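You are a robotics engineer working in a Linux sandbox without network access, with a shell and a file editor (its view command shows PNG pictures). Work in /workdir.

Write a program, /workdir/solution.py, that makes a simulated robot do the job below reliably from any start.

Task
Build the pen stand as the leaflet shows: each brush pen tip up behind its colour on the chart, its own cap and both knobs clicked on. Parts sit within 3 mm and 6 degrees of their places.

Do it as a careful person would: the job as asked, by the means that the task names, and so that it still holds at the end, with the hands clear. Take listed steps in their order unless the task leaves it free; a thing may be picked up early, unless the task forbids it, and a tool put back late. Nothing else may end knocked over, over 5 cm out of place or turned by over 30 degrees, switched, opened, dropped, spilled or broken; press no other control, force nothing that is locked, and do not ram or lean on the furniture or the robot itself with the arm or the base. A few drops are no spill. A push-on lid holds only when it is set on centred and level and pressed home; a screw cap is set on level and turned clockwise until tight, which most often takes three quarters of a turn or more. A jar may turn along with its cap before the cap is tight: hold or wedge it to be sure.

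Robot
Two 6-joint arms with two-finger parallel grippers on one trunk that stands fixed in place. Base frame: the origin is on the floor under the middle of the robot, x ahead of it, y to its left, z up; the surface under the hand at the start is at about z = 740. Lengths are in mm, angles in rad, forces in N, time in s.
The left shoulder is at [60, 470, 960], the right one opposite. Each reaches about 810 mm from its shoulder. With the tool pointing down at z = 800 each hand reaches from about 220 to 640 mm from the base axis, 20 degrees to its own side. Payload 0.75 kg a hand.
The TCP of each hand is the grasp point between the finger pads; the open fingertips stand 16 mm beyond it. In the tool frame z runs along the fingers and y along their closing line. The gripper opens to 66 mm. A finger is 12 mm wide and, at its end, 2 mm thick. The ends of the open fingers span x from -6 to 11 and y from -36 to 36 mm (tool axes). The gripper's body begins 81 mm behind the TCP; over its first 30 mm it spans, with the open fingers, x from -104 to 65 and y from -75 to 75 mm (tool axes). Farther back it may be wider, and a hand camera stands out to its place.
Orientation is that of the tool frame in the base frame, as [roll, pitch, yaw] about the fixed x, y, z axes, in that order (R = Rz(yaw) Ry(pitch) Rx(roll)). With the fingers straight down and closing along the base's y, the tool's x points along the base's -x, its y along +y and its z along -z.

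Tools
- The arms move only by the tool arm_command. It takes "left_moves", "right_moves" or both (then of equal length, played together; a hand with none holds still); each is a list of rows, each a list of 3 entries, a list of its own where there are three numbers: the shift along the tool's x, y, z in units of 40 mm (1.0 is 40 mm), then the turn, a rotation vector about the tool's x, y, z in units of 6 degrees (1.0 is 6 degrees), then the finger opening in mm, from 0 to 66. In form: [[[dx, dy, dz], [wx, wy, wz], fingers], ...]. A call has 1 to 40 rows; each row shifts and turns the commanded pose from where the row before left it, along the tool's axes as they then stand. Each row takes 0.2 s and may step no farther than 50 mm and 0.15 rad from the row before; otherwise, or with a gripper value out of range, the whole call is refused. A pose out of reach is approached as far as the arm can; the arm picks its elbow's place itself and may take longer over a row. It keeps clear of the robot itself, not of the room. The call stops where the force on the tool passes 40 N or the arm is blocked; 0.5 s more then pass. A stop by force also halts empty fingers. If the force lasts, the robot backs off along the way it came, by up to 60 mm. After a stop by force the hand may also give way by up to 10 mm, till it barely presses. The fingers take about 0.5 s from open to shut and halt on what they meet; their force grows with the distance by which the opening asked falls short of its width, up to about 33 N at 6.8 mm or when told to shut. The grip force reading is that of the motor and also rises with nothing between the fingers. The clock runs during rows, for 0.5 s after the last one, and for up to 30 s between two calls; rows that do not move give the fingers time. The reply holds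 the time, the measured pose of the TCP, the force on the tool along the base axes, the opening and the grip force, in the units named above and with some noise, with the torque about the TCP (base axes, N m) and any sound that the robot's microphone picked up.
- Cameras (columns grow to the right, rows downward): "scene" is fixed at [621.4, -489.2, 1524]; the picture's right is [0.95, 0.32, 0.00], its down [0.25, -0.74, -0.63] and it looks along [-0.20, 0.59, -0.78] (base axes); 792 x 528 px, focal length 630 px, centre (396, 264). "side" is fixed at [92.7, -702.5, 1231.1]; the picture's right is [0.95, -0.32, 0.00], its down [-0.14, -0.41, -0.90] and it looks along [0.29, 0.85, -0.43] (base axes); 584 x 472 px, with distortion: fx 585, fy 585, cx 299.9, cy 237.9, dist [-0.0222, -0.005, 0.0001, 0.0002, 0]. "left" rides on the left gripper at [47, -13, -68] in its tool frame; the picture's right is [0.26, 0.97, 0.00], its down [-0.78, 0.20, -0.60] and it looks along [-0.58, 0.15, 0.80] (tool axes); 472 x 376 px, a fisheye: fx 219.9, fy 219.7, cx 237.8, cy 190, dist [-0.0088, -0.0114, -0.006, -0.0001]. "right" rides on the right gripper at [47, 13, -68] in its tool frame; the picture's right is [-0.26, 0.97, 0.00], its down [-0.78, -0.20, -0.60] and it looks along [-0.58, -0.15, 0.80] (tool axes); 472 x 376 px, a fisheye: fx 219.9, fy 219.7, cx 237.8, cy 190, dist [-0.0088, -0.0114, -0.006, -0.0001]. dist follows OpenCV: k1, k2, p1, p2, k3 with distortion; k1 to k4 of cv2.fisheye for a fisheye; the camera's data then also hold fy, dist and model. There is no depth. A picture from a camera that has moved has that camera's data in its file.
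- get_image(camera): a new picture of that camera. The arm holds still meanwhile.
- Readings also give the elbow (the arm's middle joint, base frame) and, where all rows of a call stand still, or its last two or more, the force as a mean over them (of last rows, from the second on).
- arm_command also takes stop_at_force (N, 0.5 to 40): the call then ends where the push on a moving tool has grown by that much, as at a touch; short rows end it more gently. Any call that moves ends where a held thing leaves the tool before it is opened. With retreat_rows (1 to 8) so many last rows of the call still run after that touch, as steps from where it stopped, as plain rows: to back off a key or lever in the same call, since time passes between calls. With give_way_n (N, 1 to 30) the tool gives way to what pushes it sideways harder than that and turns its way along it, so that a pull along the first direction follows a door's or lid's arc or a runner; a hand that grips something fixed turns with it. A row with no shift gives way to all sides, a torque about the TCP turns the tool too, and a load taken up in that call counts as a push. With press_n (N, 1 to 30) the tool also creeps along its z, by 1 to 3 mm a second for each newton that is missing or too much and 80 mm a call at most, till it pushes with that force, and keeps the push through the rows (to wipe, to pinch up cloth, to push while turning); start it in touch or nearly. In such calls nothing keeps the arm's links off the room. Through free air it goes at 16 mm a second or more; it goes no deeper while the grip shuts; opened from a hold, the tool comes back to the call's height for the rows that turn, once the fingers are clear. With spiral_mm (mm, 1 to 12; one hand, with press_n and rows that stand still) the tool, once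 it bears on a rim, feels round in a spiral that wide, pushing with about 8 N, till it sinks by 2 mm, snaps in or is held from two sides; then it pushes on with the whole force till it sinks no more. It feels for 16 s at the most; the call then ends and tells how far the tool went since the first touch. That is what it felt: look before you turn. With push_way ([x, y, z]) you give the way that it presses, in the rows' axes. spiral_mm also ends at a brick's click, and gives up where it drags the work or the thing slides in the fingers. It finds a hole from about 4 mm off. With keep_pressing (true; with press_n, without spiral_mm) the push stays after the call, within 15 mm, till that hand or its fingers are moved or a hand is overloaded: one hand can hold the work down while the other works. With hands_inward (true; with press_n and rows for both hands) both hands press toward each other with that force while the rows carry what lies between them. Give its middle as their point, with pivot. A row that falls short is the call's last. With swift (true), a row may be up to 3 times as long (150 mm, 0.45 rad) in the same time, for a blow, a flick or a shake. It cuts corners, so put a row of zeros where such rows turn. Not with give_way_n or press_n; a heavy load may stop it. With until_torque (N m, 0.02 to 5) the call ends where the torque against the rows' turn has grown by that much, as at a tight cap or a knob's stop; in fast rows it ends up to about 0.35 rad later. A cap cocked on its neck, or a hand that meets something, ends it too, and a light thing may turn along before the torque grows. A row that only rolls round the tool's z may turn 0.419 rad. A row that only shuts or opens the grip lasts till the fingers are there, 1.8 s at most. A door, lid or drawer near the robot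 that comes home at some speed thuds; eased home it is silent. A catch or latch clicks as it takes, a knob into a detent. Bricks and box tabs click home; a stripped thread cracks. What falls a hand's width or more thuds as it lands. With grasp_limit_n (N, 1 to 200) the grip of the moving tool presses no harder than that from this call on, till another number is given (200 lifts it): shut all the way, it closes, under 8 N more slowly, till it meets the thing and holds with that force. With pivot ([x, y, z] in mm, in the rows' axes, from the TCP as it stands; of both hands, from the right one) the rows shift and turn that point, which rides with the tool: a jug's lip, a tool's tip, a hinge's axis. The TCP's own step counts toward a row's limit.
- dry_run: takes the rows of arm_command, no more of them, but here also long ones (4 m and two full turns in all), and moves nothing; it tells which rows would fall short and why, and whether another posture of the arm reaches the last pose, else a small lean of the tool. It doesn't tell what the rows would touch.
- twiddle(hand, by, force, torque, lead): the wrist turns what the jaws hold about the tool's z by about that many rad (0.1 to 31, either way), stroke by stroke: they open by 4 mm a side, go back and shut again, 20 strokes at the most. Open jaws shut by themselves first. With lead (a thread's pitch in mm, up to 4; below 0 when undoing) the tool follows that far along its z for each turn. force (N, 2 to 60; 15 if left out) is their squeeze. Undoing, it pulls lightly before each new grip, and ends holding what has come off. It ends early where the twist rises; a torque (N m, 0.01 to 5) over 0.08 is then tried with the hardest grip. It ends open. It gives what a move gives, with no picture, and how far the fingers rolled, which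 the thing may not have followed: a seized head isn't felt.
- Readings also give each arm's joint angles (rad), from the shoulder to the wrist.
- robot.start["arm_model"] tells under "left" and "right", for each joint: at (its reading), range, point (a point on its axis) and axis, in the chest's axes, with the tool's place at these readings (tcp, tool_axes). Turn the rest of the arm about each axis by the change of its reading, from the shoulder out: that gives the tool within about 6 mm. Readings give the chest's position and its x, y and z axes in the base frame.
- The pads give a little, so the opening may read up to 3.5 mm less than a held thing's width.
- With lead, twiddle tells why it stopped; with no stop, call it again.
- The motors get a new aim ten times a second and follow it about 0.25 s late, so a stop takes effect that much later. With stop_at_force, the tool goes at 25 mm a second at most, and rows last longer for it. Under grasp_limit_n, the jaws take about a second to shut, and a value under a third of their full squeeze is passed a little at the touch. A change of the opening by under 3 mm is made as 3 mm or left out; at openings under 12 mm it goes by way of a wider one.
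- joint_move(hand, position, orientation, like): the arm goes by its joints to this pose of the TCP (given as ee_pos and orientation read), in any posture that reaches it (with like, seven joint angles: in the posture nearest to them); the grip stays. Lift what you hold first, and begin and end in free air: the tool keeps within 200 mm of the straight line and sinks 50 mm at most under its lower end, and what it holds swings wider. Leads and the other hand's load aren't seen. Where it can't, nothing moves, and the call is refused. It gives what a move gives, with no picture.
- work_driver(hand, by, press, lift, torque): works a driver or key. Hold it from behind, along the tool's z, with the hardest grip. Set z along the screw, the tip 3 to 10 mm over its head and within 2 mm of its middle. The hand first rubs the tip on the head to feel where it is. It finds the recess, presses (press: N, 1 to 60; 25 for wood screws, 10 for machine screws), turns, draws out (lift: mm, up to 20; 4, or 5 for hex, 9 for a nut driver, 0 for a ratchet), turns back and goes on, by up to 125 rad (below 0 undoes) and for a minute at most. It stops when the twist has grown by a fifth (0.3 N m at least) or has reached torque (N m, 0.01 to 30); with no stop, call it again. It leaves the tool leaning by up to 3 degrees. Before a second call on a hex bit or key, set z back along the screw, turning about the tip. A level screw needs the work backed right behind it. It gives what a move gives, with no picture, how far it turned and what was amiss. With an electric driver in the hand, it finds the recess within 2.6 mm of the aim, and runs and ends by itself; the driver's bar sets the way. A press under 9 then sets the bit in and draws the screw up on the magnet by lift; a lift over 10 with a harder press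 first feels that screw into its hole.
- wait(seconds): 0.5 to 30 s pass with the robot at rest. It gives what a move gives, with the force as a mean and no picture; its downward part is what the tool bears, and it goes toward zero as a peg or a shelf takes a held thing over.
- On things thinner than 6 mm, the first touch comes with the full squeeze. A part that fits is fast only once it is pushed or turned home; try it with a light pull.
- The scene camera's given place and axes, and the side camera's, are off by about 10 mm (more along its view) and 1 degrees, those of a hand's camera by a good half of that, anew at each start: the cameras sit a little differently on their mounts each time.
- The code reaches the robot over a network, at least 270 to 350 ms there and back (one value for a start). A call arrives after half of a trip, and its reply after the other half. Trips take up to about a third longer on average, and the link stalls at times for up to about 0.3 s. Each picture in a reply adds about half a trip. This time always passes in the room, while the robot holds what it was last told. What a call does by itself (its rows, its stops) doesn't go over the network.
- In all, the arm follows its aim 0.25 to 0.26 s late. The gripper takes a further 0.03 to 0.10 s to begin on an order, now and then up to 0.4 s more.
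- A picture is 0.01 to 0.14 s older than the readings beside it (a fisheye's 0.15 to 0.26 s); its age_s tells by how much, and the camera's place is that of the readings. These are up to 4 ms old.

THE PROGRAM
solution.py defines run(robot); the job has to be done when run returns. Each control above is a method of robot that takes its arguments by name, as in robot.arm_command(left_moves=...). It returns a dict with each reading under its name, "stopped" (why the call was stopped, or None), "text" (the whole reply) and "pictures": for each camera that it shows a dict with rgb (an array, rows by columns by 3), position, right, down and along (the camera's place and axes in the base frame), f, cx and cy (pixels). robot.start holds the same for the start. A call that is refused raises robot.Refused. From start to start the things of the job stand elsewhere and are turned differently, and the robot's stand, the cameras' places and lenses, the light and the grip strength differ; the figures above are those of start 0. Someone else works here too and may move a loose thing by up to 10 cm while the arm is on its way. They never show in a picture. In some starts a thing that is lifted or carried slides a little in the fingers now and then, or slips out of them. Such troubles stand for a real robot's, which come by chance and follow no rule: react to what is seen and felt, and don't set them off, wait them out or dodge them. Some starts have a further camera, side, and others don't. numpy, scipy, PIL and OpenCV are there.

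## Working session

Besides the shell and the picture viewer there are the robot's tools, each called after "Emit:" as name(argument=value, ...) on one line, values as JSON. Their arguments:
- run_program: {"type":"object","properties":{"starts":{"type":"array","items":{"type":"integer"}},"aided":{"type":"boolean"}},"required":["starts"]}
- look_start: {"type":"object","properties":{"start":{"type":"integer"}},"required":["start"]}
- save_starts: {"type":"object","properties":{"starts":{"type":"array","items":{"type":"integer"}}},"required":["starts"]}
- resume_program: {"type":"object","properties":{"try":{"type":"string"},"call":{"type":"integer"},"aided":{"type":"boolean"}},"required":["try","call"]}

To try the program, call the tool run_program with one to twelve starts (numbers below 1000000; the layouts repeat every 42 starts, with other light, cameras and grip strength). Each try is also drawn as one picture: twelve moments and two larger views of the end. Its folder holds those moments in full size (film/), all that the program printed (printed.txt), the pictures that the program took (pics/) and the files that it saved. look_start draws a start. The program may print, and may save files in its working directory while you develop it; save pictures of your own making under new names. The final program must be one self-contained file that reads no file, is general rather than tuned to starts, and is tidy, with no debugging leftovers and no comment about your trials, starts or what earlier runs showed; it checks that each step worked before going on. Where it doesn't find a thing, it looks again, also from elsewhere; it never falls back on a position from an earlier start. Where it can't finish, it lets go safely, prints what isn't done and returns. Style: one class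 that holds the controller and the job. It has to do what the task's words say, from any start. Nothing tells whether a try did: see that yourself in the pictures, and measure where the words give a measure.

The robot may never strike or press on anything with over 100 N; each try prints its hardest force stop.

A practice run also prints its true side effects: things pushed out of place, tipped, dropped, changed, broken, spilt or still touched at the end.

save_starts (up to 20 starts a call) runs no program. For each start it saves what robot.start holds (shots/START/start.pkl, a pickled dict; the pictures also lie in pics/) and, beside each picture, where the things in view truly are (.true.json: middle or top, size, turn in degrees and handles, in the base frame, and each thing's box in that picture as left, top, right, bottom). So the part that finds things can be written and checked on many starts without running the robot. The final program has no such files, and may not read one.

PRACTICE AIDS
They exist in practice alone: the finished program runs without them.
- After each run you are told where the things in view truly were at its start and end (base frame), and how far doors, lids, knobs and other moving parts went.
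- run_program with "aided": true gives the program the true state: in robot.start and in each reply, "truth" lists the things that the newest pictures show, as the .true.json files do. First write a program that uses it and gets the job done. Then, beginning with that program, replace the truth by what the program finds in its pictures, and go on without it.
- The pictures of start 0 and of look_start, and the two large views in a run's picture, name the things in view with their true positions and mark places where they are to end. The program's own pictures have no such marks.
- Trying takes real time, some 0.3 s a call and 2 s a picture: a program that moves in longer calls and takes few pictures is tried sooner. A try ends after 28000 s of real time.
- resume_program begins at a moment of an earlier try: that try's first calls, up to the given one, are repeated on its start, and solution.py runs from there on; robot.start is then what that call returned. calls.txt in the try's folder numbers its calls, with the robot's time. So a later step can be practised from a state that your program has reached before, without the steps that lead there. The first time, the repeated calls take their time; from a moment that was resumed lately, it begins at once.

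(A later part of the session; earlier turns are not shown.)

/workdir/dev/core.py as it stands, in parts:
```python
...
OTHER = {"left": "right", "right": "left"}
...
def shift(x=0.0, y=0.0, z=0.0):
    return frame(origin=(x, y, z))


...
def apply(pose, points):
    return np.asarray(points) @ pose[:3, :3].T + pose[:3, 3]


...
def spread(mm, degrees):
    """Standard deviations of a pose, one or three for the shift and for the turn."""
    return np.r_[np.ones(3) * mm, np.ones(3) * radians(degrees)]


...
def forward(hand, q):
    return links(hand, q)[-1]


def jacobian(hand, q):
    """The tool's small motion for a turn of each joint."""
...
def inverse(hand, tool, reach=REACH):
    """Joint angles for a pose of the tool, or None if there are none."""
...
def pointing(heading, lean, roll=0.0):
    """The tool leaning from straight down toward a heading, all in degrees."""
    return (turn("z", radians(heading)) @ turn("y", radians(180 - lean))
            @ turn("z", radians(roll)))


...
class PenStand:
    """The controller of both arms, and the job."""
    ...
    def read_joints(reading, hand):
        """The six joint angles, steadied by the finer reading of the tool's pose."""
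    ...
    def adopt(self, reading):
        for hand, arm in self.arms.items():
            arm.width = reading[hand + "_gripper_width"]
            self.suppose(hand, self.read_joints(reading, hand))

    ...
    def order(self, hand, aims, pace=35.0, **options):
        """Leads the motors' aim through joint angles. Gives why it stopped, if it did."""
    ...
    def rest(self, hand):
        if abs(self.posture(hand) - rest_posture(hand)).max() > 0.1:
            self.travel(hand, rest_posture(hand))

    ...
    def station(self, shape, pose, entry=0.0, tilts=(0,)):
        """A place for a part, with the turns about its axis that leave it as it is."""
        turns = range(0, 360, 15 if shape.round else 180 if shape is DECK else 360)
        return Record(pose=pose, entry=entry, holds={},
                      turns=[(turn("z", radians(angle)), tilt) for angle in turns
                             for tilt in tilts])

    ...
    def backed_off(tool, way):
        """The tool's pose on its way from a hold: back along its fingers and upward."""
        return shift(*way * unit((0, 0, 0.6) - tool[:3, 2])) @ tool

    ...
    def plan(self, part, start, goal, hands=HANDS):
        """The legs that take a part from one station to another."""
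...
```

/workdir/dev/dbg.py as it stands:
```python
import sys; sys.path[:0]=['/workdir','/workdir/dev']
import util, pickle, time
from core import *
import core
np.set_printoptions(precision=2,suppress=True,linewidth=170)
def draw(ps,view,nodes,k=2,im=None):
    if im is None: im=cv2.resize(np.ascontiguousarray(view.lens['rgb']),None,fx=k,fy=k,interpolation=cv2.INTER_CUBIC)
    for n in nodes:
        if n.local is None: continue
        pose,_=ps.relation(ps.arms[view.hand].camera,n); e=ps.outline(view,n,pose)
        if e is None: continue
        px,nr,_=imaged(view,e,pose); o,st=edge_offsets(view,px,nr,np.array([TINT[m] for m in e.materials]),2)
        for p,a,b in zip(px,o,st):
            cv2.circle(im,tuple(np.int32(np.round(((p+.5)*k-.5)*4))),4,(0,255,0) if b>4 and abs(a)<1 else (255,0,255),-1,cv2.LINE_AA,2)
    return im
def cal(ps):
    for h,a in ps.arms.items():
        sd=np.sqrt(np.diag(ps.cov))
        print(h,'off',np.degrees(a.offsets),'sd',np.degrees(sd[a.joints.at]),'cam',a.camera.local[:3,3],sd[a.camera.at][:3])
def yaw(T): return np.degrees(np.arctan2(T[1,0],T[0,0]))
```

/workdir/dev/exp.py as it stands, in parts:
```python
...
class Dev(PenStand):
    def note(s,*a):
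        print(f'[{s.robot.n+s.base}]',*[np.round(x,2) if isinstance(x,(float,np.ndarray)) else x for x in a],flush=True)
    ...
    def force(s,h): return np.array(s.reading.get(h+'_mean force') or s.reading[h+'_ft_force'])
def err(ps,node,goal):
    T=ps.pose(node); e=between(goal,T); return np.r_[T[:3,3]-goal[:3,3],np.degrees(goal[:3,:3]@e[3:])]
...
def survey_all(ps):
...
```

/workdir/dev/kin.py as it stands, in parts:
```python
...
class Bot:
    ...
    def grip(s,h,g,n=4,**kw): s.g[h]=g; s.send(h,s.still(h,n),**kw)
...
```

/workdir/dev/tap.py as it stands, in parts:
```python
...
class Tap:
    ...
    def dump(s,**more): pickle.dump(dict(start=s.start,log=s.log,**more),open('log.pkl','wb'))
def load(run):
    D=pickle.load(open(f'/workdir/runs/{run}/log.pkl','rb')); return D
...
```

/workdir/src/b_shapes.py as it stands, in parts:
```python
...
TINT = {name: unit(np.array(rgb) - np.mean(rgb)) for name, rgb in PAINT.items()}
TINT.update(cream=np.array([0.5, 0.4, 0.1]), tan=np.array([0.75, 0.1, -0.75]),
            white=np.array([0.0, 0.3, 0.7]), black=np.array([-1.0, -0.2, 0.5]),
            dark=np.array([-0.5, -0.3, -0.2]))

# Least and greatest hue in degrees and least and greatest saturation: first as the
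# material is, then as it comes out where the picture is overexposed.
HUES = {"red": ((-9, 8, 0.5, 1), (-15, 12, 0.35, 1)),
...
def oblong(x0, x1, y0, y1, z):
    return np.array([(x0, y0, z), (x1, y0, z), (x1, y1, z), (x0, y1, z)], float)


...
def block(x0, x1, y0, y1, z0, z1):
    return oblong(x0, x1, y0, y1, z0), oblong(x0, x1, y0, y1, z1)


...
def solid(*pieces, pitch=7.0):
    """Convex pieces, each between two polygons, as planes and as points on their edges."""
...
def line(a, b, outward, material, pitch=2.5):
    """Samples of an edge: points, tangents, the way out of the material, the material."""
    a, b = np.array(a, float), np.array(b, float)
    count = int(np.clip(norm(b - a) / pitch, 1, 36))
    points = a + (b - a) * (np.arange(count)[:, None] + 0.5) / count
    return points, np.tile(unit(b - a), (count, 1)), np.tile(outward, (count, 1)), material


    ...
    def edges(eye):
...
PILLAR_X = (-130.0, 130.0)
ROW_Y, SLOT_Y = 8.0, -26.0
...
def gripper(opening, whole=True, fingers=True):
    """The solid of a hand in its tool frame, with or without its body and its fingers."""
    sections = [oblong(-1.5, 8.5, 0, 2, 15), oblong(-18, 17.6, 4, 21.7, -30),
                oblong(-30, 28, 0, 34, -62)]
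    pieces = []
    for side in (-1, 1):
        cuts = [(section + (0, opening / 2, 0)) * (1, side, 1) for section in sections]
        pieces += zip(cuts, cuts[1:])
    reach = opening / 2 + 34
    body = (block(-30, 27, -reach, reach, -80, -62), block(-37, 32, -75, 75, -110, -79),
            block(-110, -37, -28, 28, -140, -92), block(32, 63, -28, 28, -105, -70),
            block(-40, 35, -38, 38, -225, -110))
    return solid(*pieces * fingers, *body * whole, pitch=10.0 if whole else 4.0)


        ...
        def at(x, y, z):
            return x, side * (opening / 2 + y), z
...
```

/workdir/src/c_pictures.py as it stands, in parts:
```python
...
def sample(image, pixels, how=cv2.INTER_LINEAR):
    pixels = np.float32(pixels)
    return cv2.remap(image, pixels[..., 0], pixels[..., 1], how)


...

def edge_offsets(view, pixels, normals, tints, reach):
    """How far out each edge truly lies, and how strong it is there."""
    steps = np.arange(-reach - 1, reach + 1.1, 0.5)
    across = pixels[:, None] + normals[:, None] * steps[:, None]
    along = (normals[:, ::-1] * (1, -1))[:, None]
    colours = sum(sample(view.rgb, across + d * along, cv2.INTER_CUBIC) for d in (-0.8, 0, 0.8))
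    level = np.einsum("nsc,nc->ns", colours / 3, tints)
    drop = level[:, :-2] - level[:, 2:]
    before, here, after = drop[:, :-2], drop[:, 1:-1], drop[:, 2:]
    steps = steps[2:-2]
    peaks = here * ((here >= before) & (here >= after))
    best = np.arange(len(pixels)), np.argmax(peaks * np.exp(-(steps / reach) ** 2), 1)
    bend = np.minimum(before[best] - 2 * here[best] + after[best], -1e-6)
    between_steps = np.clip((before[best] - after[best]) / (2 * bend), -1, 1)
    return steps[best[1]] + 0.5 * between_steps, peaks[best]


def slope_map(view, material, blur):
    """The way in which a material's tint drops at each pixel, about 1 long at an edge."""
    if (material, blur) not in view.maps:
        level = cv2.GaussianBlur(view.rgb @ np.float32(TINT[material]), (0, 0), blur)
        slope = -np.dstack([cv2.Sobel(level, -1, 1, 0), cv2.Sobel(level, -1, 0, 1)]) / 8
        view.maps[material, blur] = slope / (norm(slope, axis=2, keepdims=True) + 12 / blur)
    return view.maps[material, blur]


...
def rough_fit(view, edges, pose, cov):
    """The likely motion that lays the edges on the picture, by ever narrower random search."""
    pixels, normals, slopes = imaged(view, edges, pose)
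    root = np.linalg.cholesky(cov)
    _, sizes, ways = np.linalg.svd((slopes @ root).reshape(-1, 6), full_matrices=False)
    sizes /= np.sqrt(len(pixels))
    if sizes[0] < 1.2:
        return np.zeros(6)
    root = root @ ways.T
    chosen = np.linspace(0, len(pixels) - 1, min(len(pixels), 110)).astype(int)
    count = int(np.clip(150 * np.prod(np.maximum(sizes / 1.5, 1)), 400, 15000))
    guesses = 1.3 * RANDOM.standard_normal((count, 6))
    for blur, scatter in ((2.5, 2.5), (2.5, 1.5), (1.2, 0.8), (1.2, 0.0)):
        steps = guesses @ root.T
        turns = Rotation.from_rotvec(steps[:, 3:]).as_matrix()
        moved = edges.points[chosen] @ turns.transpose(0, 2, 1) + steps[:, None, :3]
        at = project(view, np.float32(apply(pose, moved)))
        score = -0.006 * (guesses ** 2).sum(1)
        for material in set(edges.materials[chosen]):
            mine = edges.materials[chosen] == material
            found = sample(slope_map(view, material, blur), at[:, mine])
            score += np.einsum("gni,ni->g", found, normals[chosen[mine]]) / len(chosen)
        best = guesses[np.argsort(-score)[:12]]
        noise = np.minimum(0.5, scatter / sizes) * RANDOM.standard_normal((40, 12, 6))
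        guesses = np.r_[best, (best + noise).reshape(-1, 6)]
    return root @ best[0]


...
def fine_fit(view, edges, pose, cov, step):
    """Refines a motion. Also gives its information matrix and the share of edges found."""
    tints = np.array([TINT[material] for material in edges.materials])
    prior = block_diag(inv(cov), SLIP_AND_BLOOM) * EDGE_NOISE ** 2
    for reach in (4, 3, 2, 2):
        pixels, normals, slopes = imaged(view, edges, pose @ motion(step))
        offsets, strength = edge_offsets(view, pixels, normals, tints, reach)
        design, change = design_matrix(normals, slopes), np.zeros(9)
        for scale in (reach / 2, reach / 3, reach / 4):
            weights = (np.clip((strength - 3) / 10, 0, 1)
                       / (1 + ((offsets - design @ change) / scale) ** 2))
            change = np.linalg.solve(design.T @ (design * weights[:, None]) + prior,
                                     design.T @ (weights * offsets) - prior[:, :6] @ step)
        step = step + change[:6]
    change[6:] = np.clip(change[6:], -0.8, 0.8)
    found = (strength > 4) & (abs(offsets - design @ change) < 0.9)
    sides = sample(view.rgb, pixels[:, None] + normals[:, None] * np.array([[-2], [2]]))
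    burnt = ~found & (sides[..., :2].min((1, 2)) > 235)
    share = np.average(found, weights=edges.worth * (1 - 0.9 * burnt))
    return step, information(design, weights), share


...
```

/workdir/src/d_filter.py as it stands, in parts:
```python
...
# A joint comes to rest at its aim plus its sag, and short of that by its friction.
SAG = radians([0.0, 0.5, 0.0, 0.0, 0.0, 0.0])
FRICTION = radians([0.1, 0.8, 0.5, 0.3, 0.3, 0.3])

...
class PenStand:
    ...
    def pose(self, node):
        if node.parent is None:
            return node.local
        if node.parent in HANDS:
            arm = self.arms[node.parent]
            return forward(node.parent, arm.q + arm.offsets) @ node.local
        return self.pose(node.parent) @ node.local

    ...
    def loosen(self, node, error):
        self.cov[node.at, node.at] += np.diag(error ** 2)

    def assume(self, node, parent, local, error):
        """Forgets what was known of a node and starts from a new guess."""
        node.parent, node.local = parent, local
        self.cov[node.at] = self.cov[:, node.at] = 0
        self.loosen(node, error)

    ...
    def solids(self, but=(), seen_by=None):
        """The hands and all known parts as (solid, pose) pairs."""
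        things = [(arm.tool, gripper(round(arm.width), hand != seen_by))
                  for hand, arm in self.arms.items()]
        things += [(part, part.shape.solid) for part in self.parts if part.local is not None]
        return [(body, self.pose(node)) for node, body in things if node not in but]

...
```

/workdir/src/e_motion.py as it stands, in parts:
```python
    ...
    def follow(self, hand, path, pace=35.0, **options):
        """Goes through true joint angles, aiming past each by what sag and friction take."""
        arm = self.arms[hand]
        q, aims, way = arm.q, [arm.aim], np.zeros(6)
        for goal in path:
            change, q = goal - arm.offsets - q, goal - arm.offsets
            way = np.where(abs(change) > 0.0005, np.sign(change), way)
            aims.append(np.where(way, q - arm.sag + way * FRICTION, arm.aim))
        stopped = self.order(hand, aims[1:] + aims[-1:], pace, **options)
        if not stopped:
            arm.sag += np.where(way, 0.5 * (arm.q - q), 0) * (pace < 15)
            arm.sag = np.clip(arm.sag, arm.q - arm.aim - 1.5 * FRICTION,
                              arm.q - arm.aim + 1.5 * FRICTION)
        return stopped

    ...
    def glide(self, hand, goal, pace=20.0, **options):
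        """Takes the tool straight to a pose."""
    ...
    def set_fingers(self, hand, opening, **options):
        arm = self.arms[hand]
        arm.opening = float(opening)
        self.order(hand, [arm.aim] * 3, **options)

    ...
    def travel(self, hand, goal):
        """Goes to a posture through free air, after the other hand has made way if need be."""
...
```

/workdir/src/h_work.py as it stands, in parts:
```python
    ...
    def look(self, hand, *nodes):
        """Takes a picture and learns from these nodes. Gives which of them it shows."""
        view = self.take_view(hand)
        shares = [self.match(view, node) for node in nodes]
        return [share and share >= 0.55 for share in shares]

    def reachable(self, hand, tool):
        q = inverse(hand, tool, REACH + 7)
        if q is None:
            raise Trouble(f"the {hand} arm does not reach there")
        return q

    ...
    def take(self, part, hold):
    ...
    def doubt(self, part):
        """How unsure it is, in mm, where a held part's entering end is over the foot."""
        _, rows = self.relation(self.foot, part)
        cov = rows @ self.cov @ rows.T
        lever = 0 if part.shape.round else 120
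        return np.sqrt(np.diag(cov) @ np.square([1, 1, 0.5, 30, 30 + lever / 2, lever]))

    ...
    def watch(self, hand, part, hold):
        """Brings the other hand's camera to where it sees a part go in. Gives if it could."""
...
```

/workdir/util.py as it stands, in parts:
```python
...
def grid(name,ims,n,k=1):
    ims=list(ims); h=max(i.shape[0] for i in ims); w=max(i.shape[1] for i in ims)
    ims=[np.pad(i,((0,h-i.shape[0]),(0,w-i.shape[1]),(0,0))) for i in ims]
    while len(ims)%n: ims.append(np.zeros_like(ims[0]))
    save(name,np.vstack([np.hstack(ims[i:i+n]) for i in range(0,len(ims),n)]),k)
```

View /workdir/v/a.png

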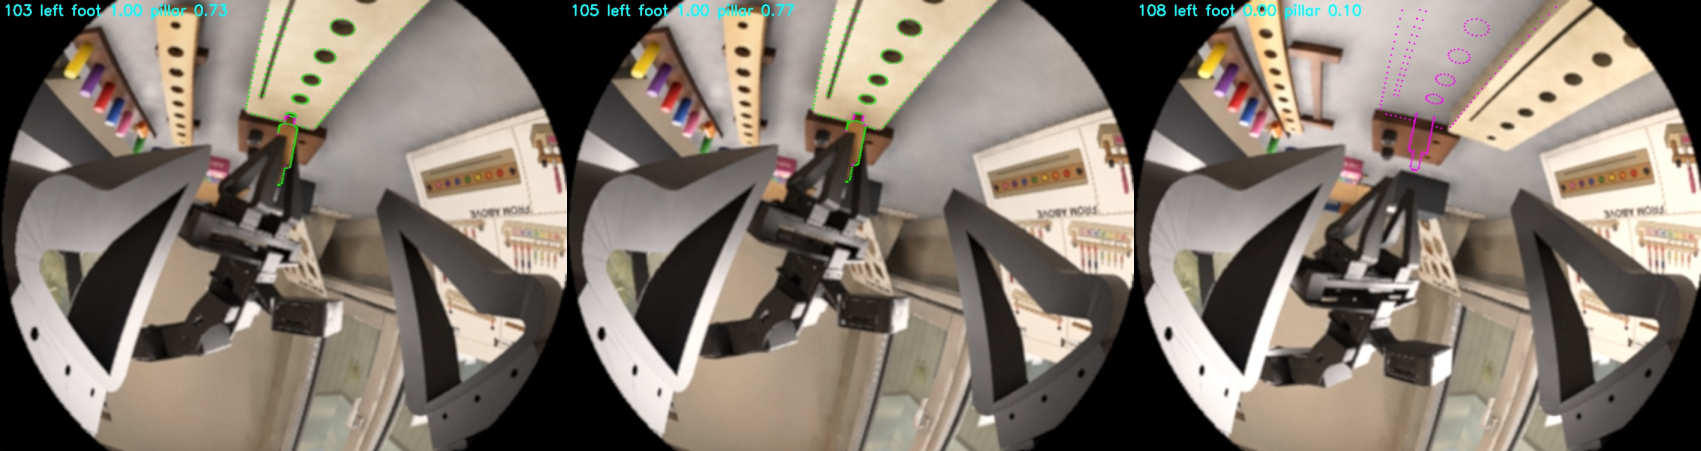

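```bash
cd /workdir; cat > solution.py <<'E'
import sys; sys.path[:0]=['/workdir/dev']
from exp import *
def run(robot):
    tap=Tap(robot); ps=Dev(tap); rng=np.random.default_rng(1); data=[]
    ps.furniture=[(solid(block(0,1,0,1,0,1)),np.eye(4))]
    ps.rest('left')
    for h,T in (('right',shift(470,-70,900)@pointing(50,15)),('right',shift(470,120,930)@pointing(40,62))):
        arm=ps.arms[h]; q0=inverse(h,T); ps.order(h,[q0,q0]); data.append((0,arm.aim.copy(),arm.q.copy(),ps.reading['time']))
        way=np.ones(6)
        for k in range(44):
            if k%11==10:
                ps.reading=tap.wait(seconds=3); ps.adopt(ps.reading); kind=2
            else:
                flip=rng.random(6)<.3; way=np.where(flip,-way,way)
                step=way*(radians(rng.uniform(.02,.35,6))+flip*2*FRICTION)
                ps.order(h,[arm.aim+step]*2); kind=1
            data.append((kind,arm.aim.copy(),arm.q.copy(),ps.reading['time']))
    tap.dump(data=data)
E
```

```text
(no output)
```

Emit:
run_program(starts=[0,14], aided=true)

```text
start 0: the program ran to its end; ended at 136 s after 91 calls; force stops 0; side effects: none; picture: runs/011_start0/film.png
truly, at the start (base frame, mm): pen stand foot middle [468.0, 84.0, 752.0], turned -91.0 degrees; pillar middle [360.0, -270.0, 776.0], turned 94.0 degrees; pillar middle [529.0, -232.0, 776.0], turned -72.0 degrees; pen deck middle [371.0, -77.0, 756.0], turned -88.0 degrees; colour chart middle [559.0, 287.0, 765.0], turned -86.0 degrees; red brush pen middle [318.0, 236.0, 759.0], turned -78.0 degrees; orange brush pen middle [296.0, 342.0, 759.0], turned -78.0 degrees; yellow brush pen middle [332.0, 165.0, 759.0], turned -78.0 degrees; green brush pen middle [303.0, 307.0, 759.0], turned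 -78.0 degrees; blue brush pen middle [289.0, 377.0, 759.0], turned -78.0 degrees; purple brush pen middle [325.0, 200.0, 759.0], turned -78.0 degrees; pink brush pen middle [311.0, 271.0, 759.0], turned -78.0 degrees; pillar knob middle [530.0, -108.0, 765.0], turned -93.0 degrees; pillar knob middle [526.0, -168.0, 765.0], turned -93.0 degrees; red brush pen cap middle [272.0, -7.0, 768.0], turned -97.0 degrees; orange brush pen cap middle [272.0, -121.0, 758.0], turned 157.0 degrees
truly, at the end (base frame, mm): pen stand foot middle [468.0, 84.0, 752.0], turned -91.0 degrees; pillar middle [360.0, -270.0, 776.0], turned 94.0 degrees; pillar middle [529.0, -232.0, 776.0], turned -72.0 degrees; pen deck middle [371.0, -77.0, 756.0], turned -88.0 degrees; colour chart middle [559.0, 287.0, 765.0], turned -86.0 degrees; red brush pen middle [318.0, 236.0, 759.0], turned -78.0 degrees; orange brush pen middle [296.0, 342.0, 759.0], turned -78.0 degrees; yellow brush pen middle [332.0, 165.0, 759.0], turned -78.0 degrees; green brush pen middle [303.0, 307.0, 759.0], turned -78.0 degrees; blue brush pen middle [289.0, 377.0, 759.0], turned -78.0 degrees; purple brush pen middle [325.0, 200.0, 759.0], turned -78.0 degrees; pink brush pen middle [311.0, 271.0, 759.0], turned -78.0 degrees; pillar knob middle [530.0, -108.0, 765.0], turned -93.0 degrees; pillar knob middle [526.0, -168.0, 765.0], turned -93.0 degrees; red brush pen cap middle [272.0, -7.0, 768.0], turned -97.0 degrees; orange brush pen cap middle [272.0, -121.0, 758.0], turned 157.0 degrees

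start 14: the program ran to its end; ended at 138 s after 91 calls; force stops 0; side effects: none; picture: runs/011_start14/film.png
truly, at the start (base frame, mm): pen stand foot middle [460.0, 50.0, 752.0], turned -86.0 degrees; pillar middle [586.0, -296.0, 776.0], turned 69.0 degrees; pillar middle [620.0, -235.0, 776.0], turned 2.0 degrees; pen deck middle [354.0, -121.0, 756.0], turned -92.0 degrees; colour chart middle [587.0, 294.0, 765.0], turned -82.0 degrees; red brush pen middle [300.0, 176.0, 759.0], turned -95.0 degrees; orange brush pen middle [309.0, 284.0, 759.0], turned -95.0 degrees; yellow brush pen middle [293.0, 104.0, 759.0], turned -95.0 degrees; green brush pen middle [306.0, 248.0, 759.0], turned -95.0 degrees; blue brush pen middle [312.0, 319.0, 759.0], turned -95.0 degrees; purple brush pen middle [296.0, 139.0, 759.0], turned -95.0 degrees; pink brush pen middle [303.0, 211.0, 759.0], turned -95.0 degrees; pillar knob middle [454.0, -157.0, 765.0], turned -82.0 degrees; pillar knob middle [462.0, -217.0, 765.0], turned -82.0 degrees; red brush pen cap middle [258.0, -114.0, 768.0], turned -86.0 degrees; orange brush pen cap middle [282.0, -229.0, 758.0], turned 173.0 degrees
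truly, at the end (base frame, mm): pen stand foot middle [460.0, 50.0, 752.0], turned -86.0 degrees; pillar middle [586.0, -296.0, 776.0], turned 69.0 degrees; pillar middle [620.0, -235.0, 776.0], turned 2.0 degrees; pen deck middle [354.0, -121.0, 756.0], turned -92.0 degrees; colour chart middle [587.0, 294.0, 765.0], turned -82.0 degrees; red brush pen middle [300.0, 176.0, 759.0], turned -95.0 degrees; orange brush pen middle [309.0, 284.0, 759.0], turned -95.0 degrees; yellow brush pen middle [293.0, 104.0, 759.0], turned -95.0 degrees; green brush pen middle [306.0, 248.0, 759.0], turned -95.0 degrees; blue brush pen middle [312.0, 319.0, 759.0], turned -95.0 degrees; purple brush pen middle [296.0, 139.0, 759.0], turned -95.0 degrees; pink brush pen middle [303.0, 211.0, 759.0], turned -95.0 degrees; pillar knob middle [454.0, -157.0, 765.0], turned -82.0 degrees; pillar knob middle [462.0, -217.0, 765.0], turned -82.0 degrees; red brush pen cap middle [258.0, -114.0, 768.0], turned -86.0 degrees; orange brush pen cap middle [282.0, -229.0, 758.0], turned 173.0 degrees
```

```bash
cd /workdir; cat > dev/plot.py <<'E'
import numpy as np,cv2
def plot(series,w=560,h=280,title=''):
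    im=np.full((h,w,3),255,np.uint8); lo=min(np.min(s) for s in series); hi=max(np.max(s) for s in series)+1e-6
    for g in np.arange(np.ceil(lo*2)/2,hi,.5):
        y=int(h-10-(g-lo)/(hi-lo)*(h-30)); cv2.line(im,(0,y),(w,y),(220,220,220)); cv2.putText(im,f'{g:.1f}',(0,y),0,.35,(0,0,0))
    for s,c in zip(series,[(255,0,0),(0,0,255),(0,160,0)]):
        p=np.c_[np.linspace(25,w-5,len(s)),h-10-(np.array(s)-lo)/(hi-lo)*(h-30)].astype(int)
        cv2.polylines(im,[p],False,c,1,cv2.LINE_AA); [cv2.circle(im,tuple(x),2,c,-1) for x in p]
    cv2.putText(im,title,(30,14),0,.5,(0,0,0)); return im
E
python3 - <<'E'
import sys; sys.path[:0]=['/workdir/dev']
from tap import *; from plot import *
ims=[]
for run,sl in (('011_start0',slice(0,45)),('011_start14',slice(45,90))):
    d=load(run)['data'][sl]; A=np.degrees([x[1] for x in d]); Q=np.degrees([x[2] for x in d])
    for j in range(6): ims.append(plot([A[:,j]-A[0,j],Q[:,j]-A[0,j]],title=f'{run} j{j} red aim blue q'))
util.grid('a',ims,3)
E
```

```text
(no output)
```

View /workdir/v/a.png

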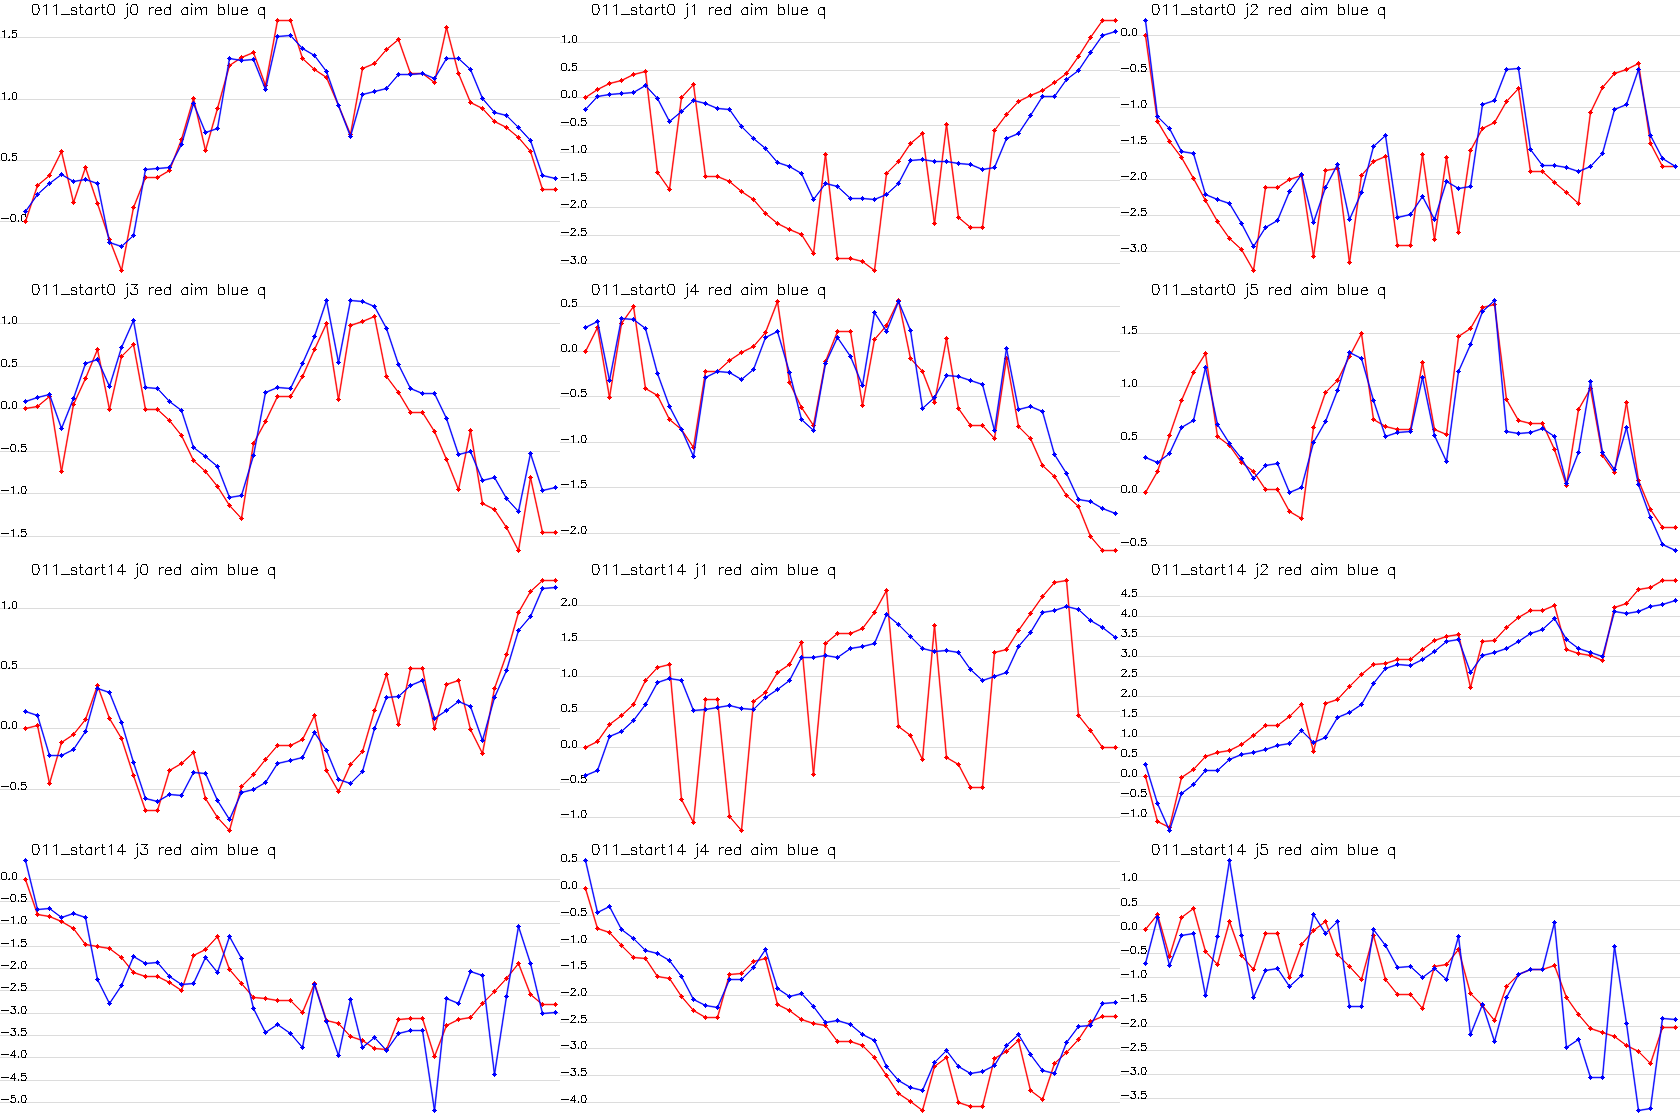

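```bash
cd /workdir; python3 - <<'E'
import sys; sys.path[:0]=['/workdir/dev']
from tap import *
from scipy.optimize import least_squares
for run in ('011_start0','011_start14'):
  for sl in (slice(0,45),slice(45,90)):
    d=load(run)['data'][sl]; A=np.array([x[1] for x in d]); Q=np.array([x[2] for x in d]); K=np.array([x[0] for x in d])
    def pred(p): return np.clip(Q[:-1],A[1:]+p[:6]-p[6:],A[1:]+p[:6]+p[6:])
    p=least_squares(lambda p:((pred(p)-Q[1:])[K[1:]==1]).ravel(),np.r_[SAG,FRICTION*.7]).x
    R=(Q[1:]-pred(p)); J=jacobian('right',Q[0]); T=forward('right',Q[0]); C=R@J.T; C[:,:3]=C[:,:3]@T[:3,:3].T; C[:,3:]=np.degrees(C[:,3:]); m=K[1:]==1
    print(run,'sag',np.degrees(p[:6]),'F',np.degrees(p[6:]),'\n  joint sd',np.degrees(R[m].std(0)),'cart sd',C[m].std(0),'indep',np.sqrt((J[:3]**2)@R[m].var(0)),'autocorr',[round(np.corrcoef(R[m][1:,j],R[m][:-1,j])[0,1],2) for j in range(6)],'\n  wait',np.degrees(np.diff(Q,axis=0)[K[1:]==2]).std(0))
E
```

```text
011_start0 sag [-0.02  0.42 -0.01  0.23  0.07 -0.08] F [0.12 0.78 0.32 0.11 0.16 0.11] 
  joint sd [0.09 0.13 0.24 0.14 0.21 0.14] cart sd [0.6  0.84 1.19 0.11 0.19 0.12] indep [1.69 0.98 1.67] autocorr [np.float64(0.12), np.float64(0.35), np.float64(0.22), np.float64(0.08), np.float64(-0.08), np.float64(0.07)] 
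  wait [0.01 0.1  0.13 0.03 0.1  0.03]
011_start0 sag [ 0.02  0.72 -0.26  0.22  0.28 -0.13] F [0.11 0.99 0.42 0.29 0.14 0.34] 
  joint sd [0.09 0.12 0.22 0.66 0.18 0.67] cart sd [0.76 0.69 1.32 0.13 0.21 0.28] indep [2.45 1.26 0.75] autocorr [np.float64(0.15), np.float64(0.34), np.float64(0.25), np.float64(0.26), np.float64(-0.07), np.float64(0.26)] 
  wait [0.06 0.1  0.04 0.04 0.03 0.03]
011_start14 sag [ 0.03  0.47 -0.05  0.    0.16 -0.02] F [0.14 0.83 0.27 0.09 0.16 0.16] 
  joint sd [0.06 0.11 0.2  0.15 0.19 0.14] cart sd [0.58 0.71 0.84 0.12 0.2  0.12] indep [1.42 0.8  1.38] autocorr [np.float64(0.12), np.float64(0.27), np.float64(0.22), np.float64(0.29), np.float64(0.17), np.float64(-0.07)] 
  wait [0.04 0.07 0.2  0.03 0.09 0.08]
011_start14 sag [ 0.    0.67 -0.13 -0.1   0.2  -0.11] F [ 0.15  0.97  0.36  0.11  0.15 -0.  ] 
  joint sd [0.05 0.08 0.17 0.62 0.15 0.68] cart sd [0.54 0.44 0.91 0.12 0.19 0.19] indep [1.82 0.88 0.48] autocorr [np.float64(0.15), np.float64(0.29), np.float64(0.18), np.float64(0.01), np.float64(0.1), np.float64(0.1)] 
  wait [0.03 0.12 0.05 0.09 0.04 0.02]
```

```bash
cd /workdir; python3 - <<'E'
import sys; sys.path[:0]=['/workdir/dev']
from tap import *
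for run in ('011_start0','011_start14'):
  D=load(run); L=[r for n,k,r in D['log'] if 'right_moves' in k or n=='wait'][-90:]
  print([k for k in L[5] if k.startswith('right')]) if run[-1]=='0' else 0
  for sl in (slice(1,45),slice(46,90)):
    d=D['data'][sl]; A=np.array([x[1] for x in d]); Q=np.array([x[2] for x in d]); tau=[]
    for q,r in zip(Q,L[sl]):
        assert abs(q-PenStand.read_joints(r,'right')).max()<1e-9
        T=forward('right',q)[:3,:3]; w=np.r_[T.T@np.array(r.get('right_mean force') or r['right_ft_force'])/1000,T.T@r['right_ft_torque']]
        tau.append(jacobian('right',q).T@w)
    tau=np.array(tau); E=np.degrees(Q-A); out=[]
    for j in range(6):
        c=np.polyfit(tau[:,j],E[:,j],1); out.append(f"j{j} {c[0]:.2f}/Nm {c[1]:+.2f} res {np.std(E[:,j]-np.polyval(c,tau[:,j])):.2f} tau {tau[:,j].min():.2f}..{tau[:,j].max():.2f}")
    print(run,*out,sep='\n   ')
E
```

```text
['right_ee_pos', 'right_orientation', 'right_ft_force', 'right_ft_torque', 'right_gripper_width', 'right_grip_force', 'right_joint angles', 'right_elbow', "right joints allow a turn about the tool's z of"]
011_start0
   j0 0.16/Nm -0.01 res 0.13 tau -0.55..0.70
   j1 0.42/Nm +0.27 res 0.70 tau -1.41..1.75
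   j2 0.13/Nm +0.06 res 0.34 tau -2.11..2.00
   j3 0.30/Nm +0.24 res 0.17 tau -0.18..0.24
   j4 0.12/Nm +0.10 res 0.23 tau -1.65..1.40
   j5 -0.66/Nm -0.06 res 0.17 tau -0.06..0.06
011_start0
   j0 0.02/Nm -0.01 res 0.13 tau -1.06..1.14
   j1 0.61/Nm +0.41 res 0.25 tau -1.39..2.39
   j2 0.27/Nm -0.40 res 0.35 tau -1.04..0.89
   j3 -0.52/Nm +0.25 res 0.69 tau -0.15..0.14
   j4 -0.03/Nm +0.30 res 0.23 tau -0.64..0.68
   j5 7.14/Nm -0.38 res 0.66 tau -0.09..0.09
011_start14
   j0 0.15/Nm +0.04 res 0.13 tau -1.05..0.85
   j1 0.49/Nm +0.21 res 0.71 tau -1.36..1.81
   j2 0.11/Nm -0.08 res 0.30 tau -2.25..2.46
   j3 0.02/Nm +0.01 res 0.17 tau -0.30..0.23
   j4 0.03/Nm +0.19 res 0.24 tau -1.66..1.49
   j5 0.24/Nm +0.01 res 0.20 tau -0.06..0.06
011_start14
   j0 0.02/Nm -0.04 res 0.15 tau -0.70..0.95
   j1 0.59/Nm +0.34 res 0.21 tau -1.58..2.38
   j2 0.18/Nm -0.28 res 0.29 tau -1.12..0.98
   j3 0.42/Nm -0.09 res 0.62 tau -0.13..0.14
   j4 0.09/Nm +0.26 res 0.21 tau -0.74..0.54
   j5 7.40/Nm -0.17 res 0.60 tau -0.08..0.07
```

```bash
cd /workdir; ls runs/010_start0/look* ; python3 - <<'E'
import cv2,util,glob
fs=glob.glob('runs/010_start0/look*')[:1]+[f'runs/010_start27/look_{n:04d}.jpg' for n in (54,58,60,88,94)]
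util.grid('a',[cv2.resize(cv2.imread(f)[...,::-1],None,fx=.6,fy=.6,interpolation=cv2.INTER_AREA) for f in fs],3)
E
```

```text
runs/010_start0/look_0045.jpg
runs/010_start0/look_0047.jpg
```

View /workdir/v/a.png

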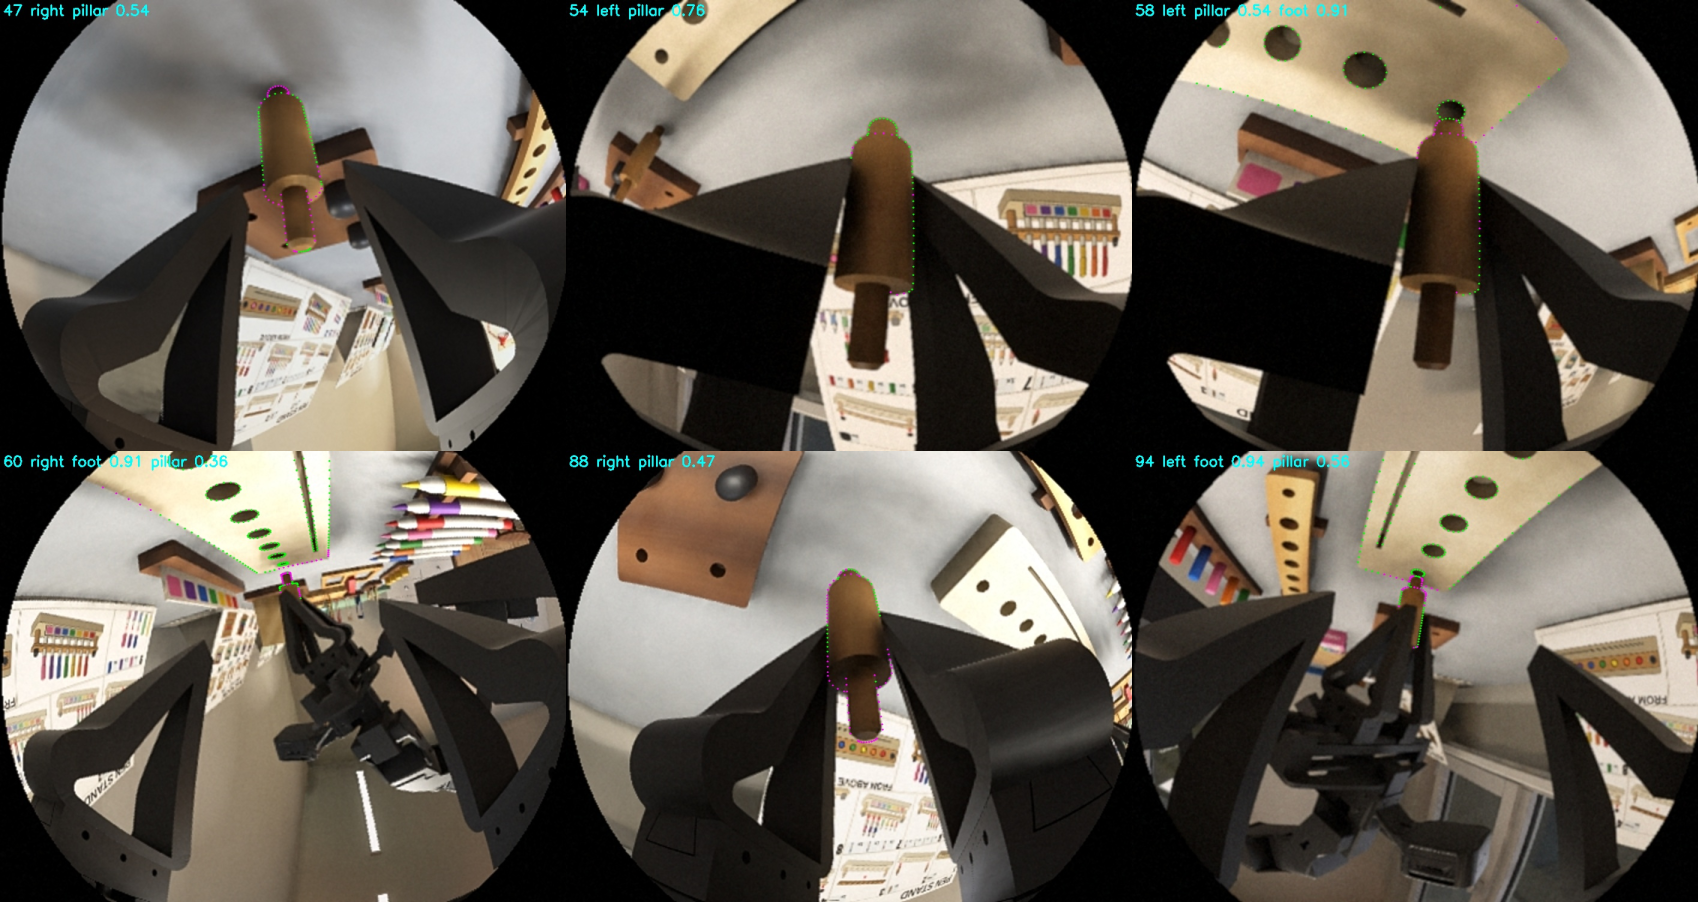

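```bash
cd /workdir; python3 - <<'E'
def sub(p,a,b):
    s=open(p).read(); assert a in s,a; open(p,'w').write(s.replace(a,b))
p='src/b_shapes.py'
sub(p,"tan=np.array([0.75, 0.1, -0.75])","tan=np.array([0.7, 0.0, -0.9])")
sub(p,"oblong(-30, 28, 0, 34, -62)]","oblong(-30, 28, 7, 34, -62)]")
sub(p,'''            dark=np.array([-0.5, -0.3, -0.2]))
''','''            dark=np.array([-0.5, -0.3, -0.2]))
# Other materials are also told by any change of colour, as shade may darken them.
BY_TINT_ALONE = ("cream", "dark")
''')
p='src/c_pictures.py'
sub(p,"def edge_offsets(view, pixels, normals, tints, reach):","def edge_offsets(view, pixels, normals, materials, reach):")
sub(p,'''    level = np.einsum("nsc,nc->ns", colours / 3, tints)
    drop = level[:, :-2] - level[:, 2:]
''','''    change = (colours[:, :-2] - colours[:, 2:]) / 3
    drop = np.einsum("nsc,nc->ns", change, [TINT[material] for material in materials])
    either = ~np.isin(materials, BY_TINT_ALONE)
    drop[either] = np.maximum(drop, 0.3 * norm(change, axis=2))[either]
''')
sub(p,'''    """The way in which a material's tint drops at each pixel, about 1 long at an edge."""
    if (material, blur) not in view.maps:
        level = cv2.GaussianBlur(view.rgb @ np.float32(TINT[material]), (0, 0), blur)
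        slope = -np.dstack([cv2.Sobel(level, -1, 1, 0), cv2.Sobel(level, -1, 0, 1)]) / 8
        view.maps[material, blur] = slope / (norm(slope, axis=2, keepdims=True) + 12 / blur)
    return view.maps[material, blur]
''','''    """The way in which a material's tint drops at each pixel, about 1 long at an edge."""
    if (material, blur) not in view.maps:
        level = cv2.GaussianBlur(view.rgb @ np.float32(TINT[material]), (0, 0), blur)
        slope = -np.dstack([cv2.Sobel(level, -1, 1, 0), cv2.Sobel(level, -1, 0, 1)]) / 8
        view.maps[material, blur] = slope / (norm(slope, axis=2, keepdims=True) + 12 / blur)
    return view.maps[material, blur]
''')
sub(p,'''            found = sample(slope_map(view, material, blur), at[:, mine])
            score += np.einsum("gni,ni->g", found, normals[chosen[mine]]) / len(chosen)
''','''            found, shade = ((sample(slope_map(view, tint, blur), at[:, mine])
                             * normals[chosen[mine]]).sum(2) for tint in (material, "dark"))
            if material not in BY_TINT_ALONE:
                found = np.maximum(found, 0.6 * abs(shade))
            score += found.sum(1) / len(chosen)
''')
sub(p,'''    tints = np.array([TINT[material] for material in edges.materials])
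''','')
sub(p,"edge_offsets(view, pixels, normals, tints, reach)\n        design","edge_offsets(view, pixels, normals, edges.materials, reach)\n        design")
sub('dev/dbg.py',"np.array([TINT[m] for m in e.materials])","e.materials")
p='src/d_filter.py'
sub(p,"SAG = radians([0.0, 0.5, 0.0, 0.0, 0.0, 0.0])","SAG = radians([0.0, 0.55, -0.1, 0.0, 0.15, 0.0])")
sub(p,"FRICTION = radians([0.1, 0.8, 0.5, 0.3, 0.3, 0.3])","FRICTION = radians([0.12, 0.85, 0.32, 0.12, 0.15, 0.12])")
sub(p,"gripper(round(arm.width), hand != seen_by))","gripper(round(arm.width + 1.4 * bool(arm.holds)), hand != seen_by))")
p='src/e_motion.py'
sub(p,'''            arm.sag += np.where(way, 0.5 * (arm.q - q), 0) * (pace < 15)
            arm.sag = np.clip(arm.sag, arm.q - arm.aim - 1.5 * FRICTION,
                              arm.q - arm.aim + 1.5 * FRICTION)
''','''            arm.sag += np.where(way, 0.4 * (arm.q - q), 0) * (pace < 15)
            play = FRICTION + radians(0.3)
            arm.sag = np.clip(arm.sag, arm.q - arm.aim - play, arm.q - arm.aim + play)
''')
E
python3 build.py
cat > solution.py <<'E'
import sys; sys.path[:0]=['/workdir/dev']
from exp import *
def say(ps): ps.note('  ',[l[:330] for l in ps.reading['text'].splitlines() if not l.startswith(('left','right','chest','time'))],ps.reading['time'])
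def put(ps,part,hold,local):
    h=hold.hand; arm=ps.arms[h]; E=hold.station.entry
    def goal(z): return shift(z=z)@ps.pose(ps.foot)@local@hold.spin
    ps.travel(h,ps.reachable(h,goal(E+25)@inv(part.local)))
    ps.note('hover',ps.look(h,ps.foot,part),err(ps,part,goal(E+25)),'doubt',ps.doubt(part))
    ps.glide(h,goal(E+8)@inv(part.local),10)
    ps.note('own',ps.look(h,ps.foot,part),err(ps,part,goal(E+8)),'doubt',ps.doubt(part))
    if ps.watch(h,part,hold):
        ps.note('other',ps.look(OTHER[h],ps.foot,part),err(ps,part,goal(E+8)),'doubt',ps.doubt(part))
    for k in range(4):
        z=E+3-k*.3; ps.glide(h,goal(z)@inv(part.local),5); e=err(ps,part,goal(z)); ps.note('step',e,ps.force(h))
        if norm(e[:2])<.9: break
    way=ps.pose(arm.tool)[:3,:3].T@(0,0,-1)
    ps.order(h,[arm.aim]*2,press_n=10,spiral_mm=3,push_way=list(way)); say(ps); arm.aim=arm.q-arm.sag
    e=err(ps,part,goal(0)); ps.loosen(part,spread(1,(1,1,0))); ps.loosen(ps.foot,spread((.5,.5,0),(0,0,.2)))
    ps.note('in',e,ps.look(h,ps.foot,part),ps.look(OTHER[h],ps.foot,part),err(ps,part,goal(0)),ps.force(h))
    if err(ps,part,goal(0))[2]>3:
        ps.order(h,[arm.aim]*8,press_n=22,push_way=list(way)); say(ps); arm.aim=arm.q-arm.sag
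        e=err(ps,part,goal(0)); ps.loosen(part,spread(1,(1,1,0)))
        ps.note('in2',e,ps.look(h,ps.foot,part),ps.look(OTHER[h],ps.foot,part),err(ps,part,goal(0)),ps.force(h))
    seat=inv(ps.pose(ps.foot))@ps.pose(part)
    ps.set_fingers(h,hold.grip.width+hold.gape); arm.holds=None; say(ps)
    ps.assume(part,ps.foot,seat,spread((1,1,3),(2,2,0)))
    ps.note('open',ps.look(OTHER[h],ps.foot,part),part.local[:3,3])
    T=ps.backed_off(ps.pose(arm.tool),55); ps.glide(h,T,12)
    ps.note('done',err(ps,arm.tool,T),ps.look(h,ps.foot,part),ps.look(OTHER[h],ps.foot,part),part.local[:3,3],part.local[:2,2])
    T=forward(h,arm.aim); q=arm.q
    ps.reading=ps.robot.joint_move(hand=h,position=list(T[:3,3]),orientation=list(Rotation.from_matrix(T[:3,:3]).as_euler('xyz')),like=list(np.insert(arm.q,2,0))); ps.adopt(ps.reading); say(ps)
    ps.note('sync',np.degrees(arm.q-q),np.degrees(arm.q-arm.aim),np.degrees(arm.sag))
def run(robot):
    tap=Tap(robot); ps=Dev(tap)
    try:
        survey_all(ps); f=ps.foot.local
        xs=sorted(PILLAR_X,key=lambda x:-apply(f,(x,0,0))[1])
        for p,x in zip(sorted(ps.pillars,key=lambda p:-p.local[1,3]),xs):
            for k in range(2):
                L=ps.plan(p,ps.station(p.shape,ps.pose(p),12),ps.station(p.shape,ps.pose(ps.foot)@shift(x,ROW_Y,-12),12)); leg=L[0]
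                ps.note('plan',len(L),leg.take.hand,np.degrees(np.arccos(-leg.take.grip.pose[2,2])))
                ps.take(p,leg.take); put(ps,p,leg.put,local(ps,leg,x,len(L)))
                if len(L)==1: break
    except Exception: traceback.print_exc(file=sys.stdout,limit=-2)
    tap.dump()
def local(ps,leg,x,n):
    if n==1: return shift(x,ROW_Y,-12)
    p=(inv(ps.pose(ps.foot))@leg.put.station.pose)[0,3]; return shift(32*round(p/32),ROW_Y,-12)
E
sed -i 's/return \[share and share >= 0.55 for share in shares\]/return [None if share is None else bool(share >= 0.55) for share in shares]/' src/h_work.py; python3 build.py
```

```text
1390 lines
1390 lines
```

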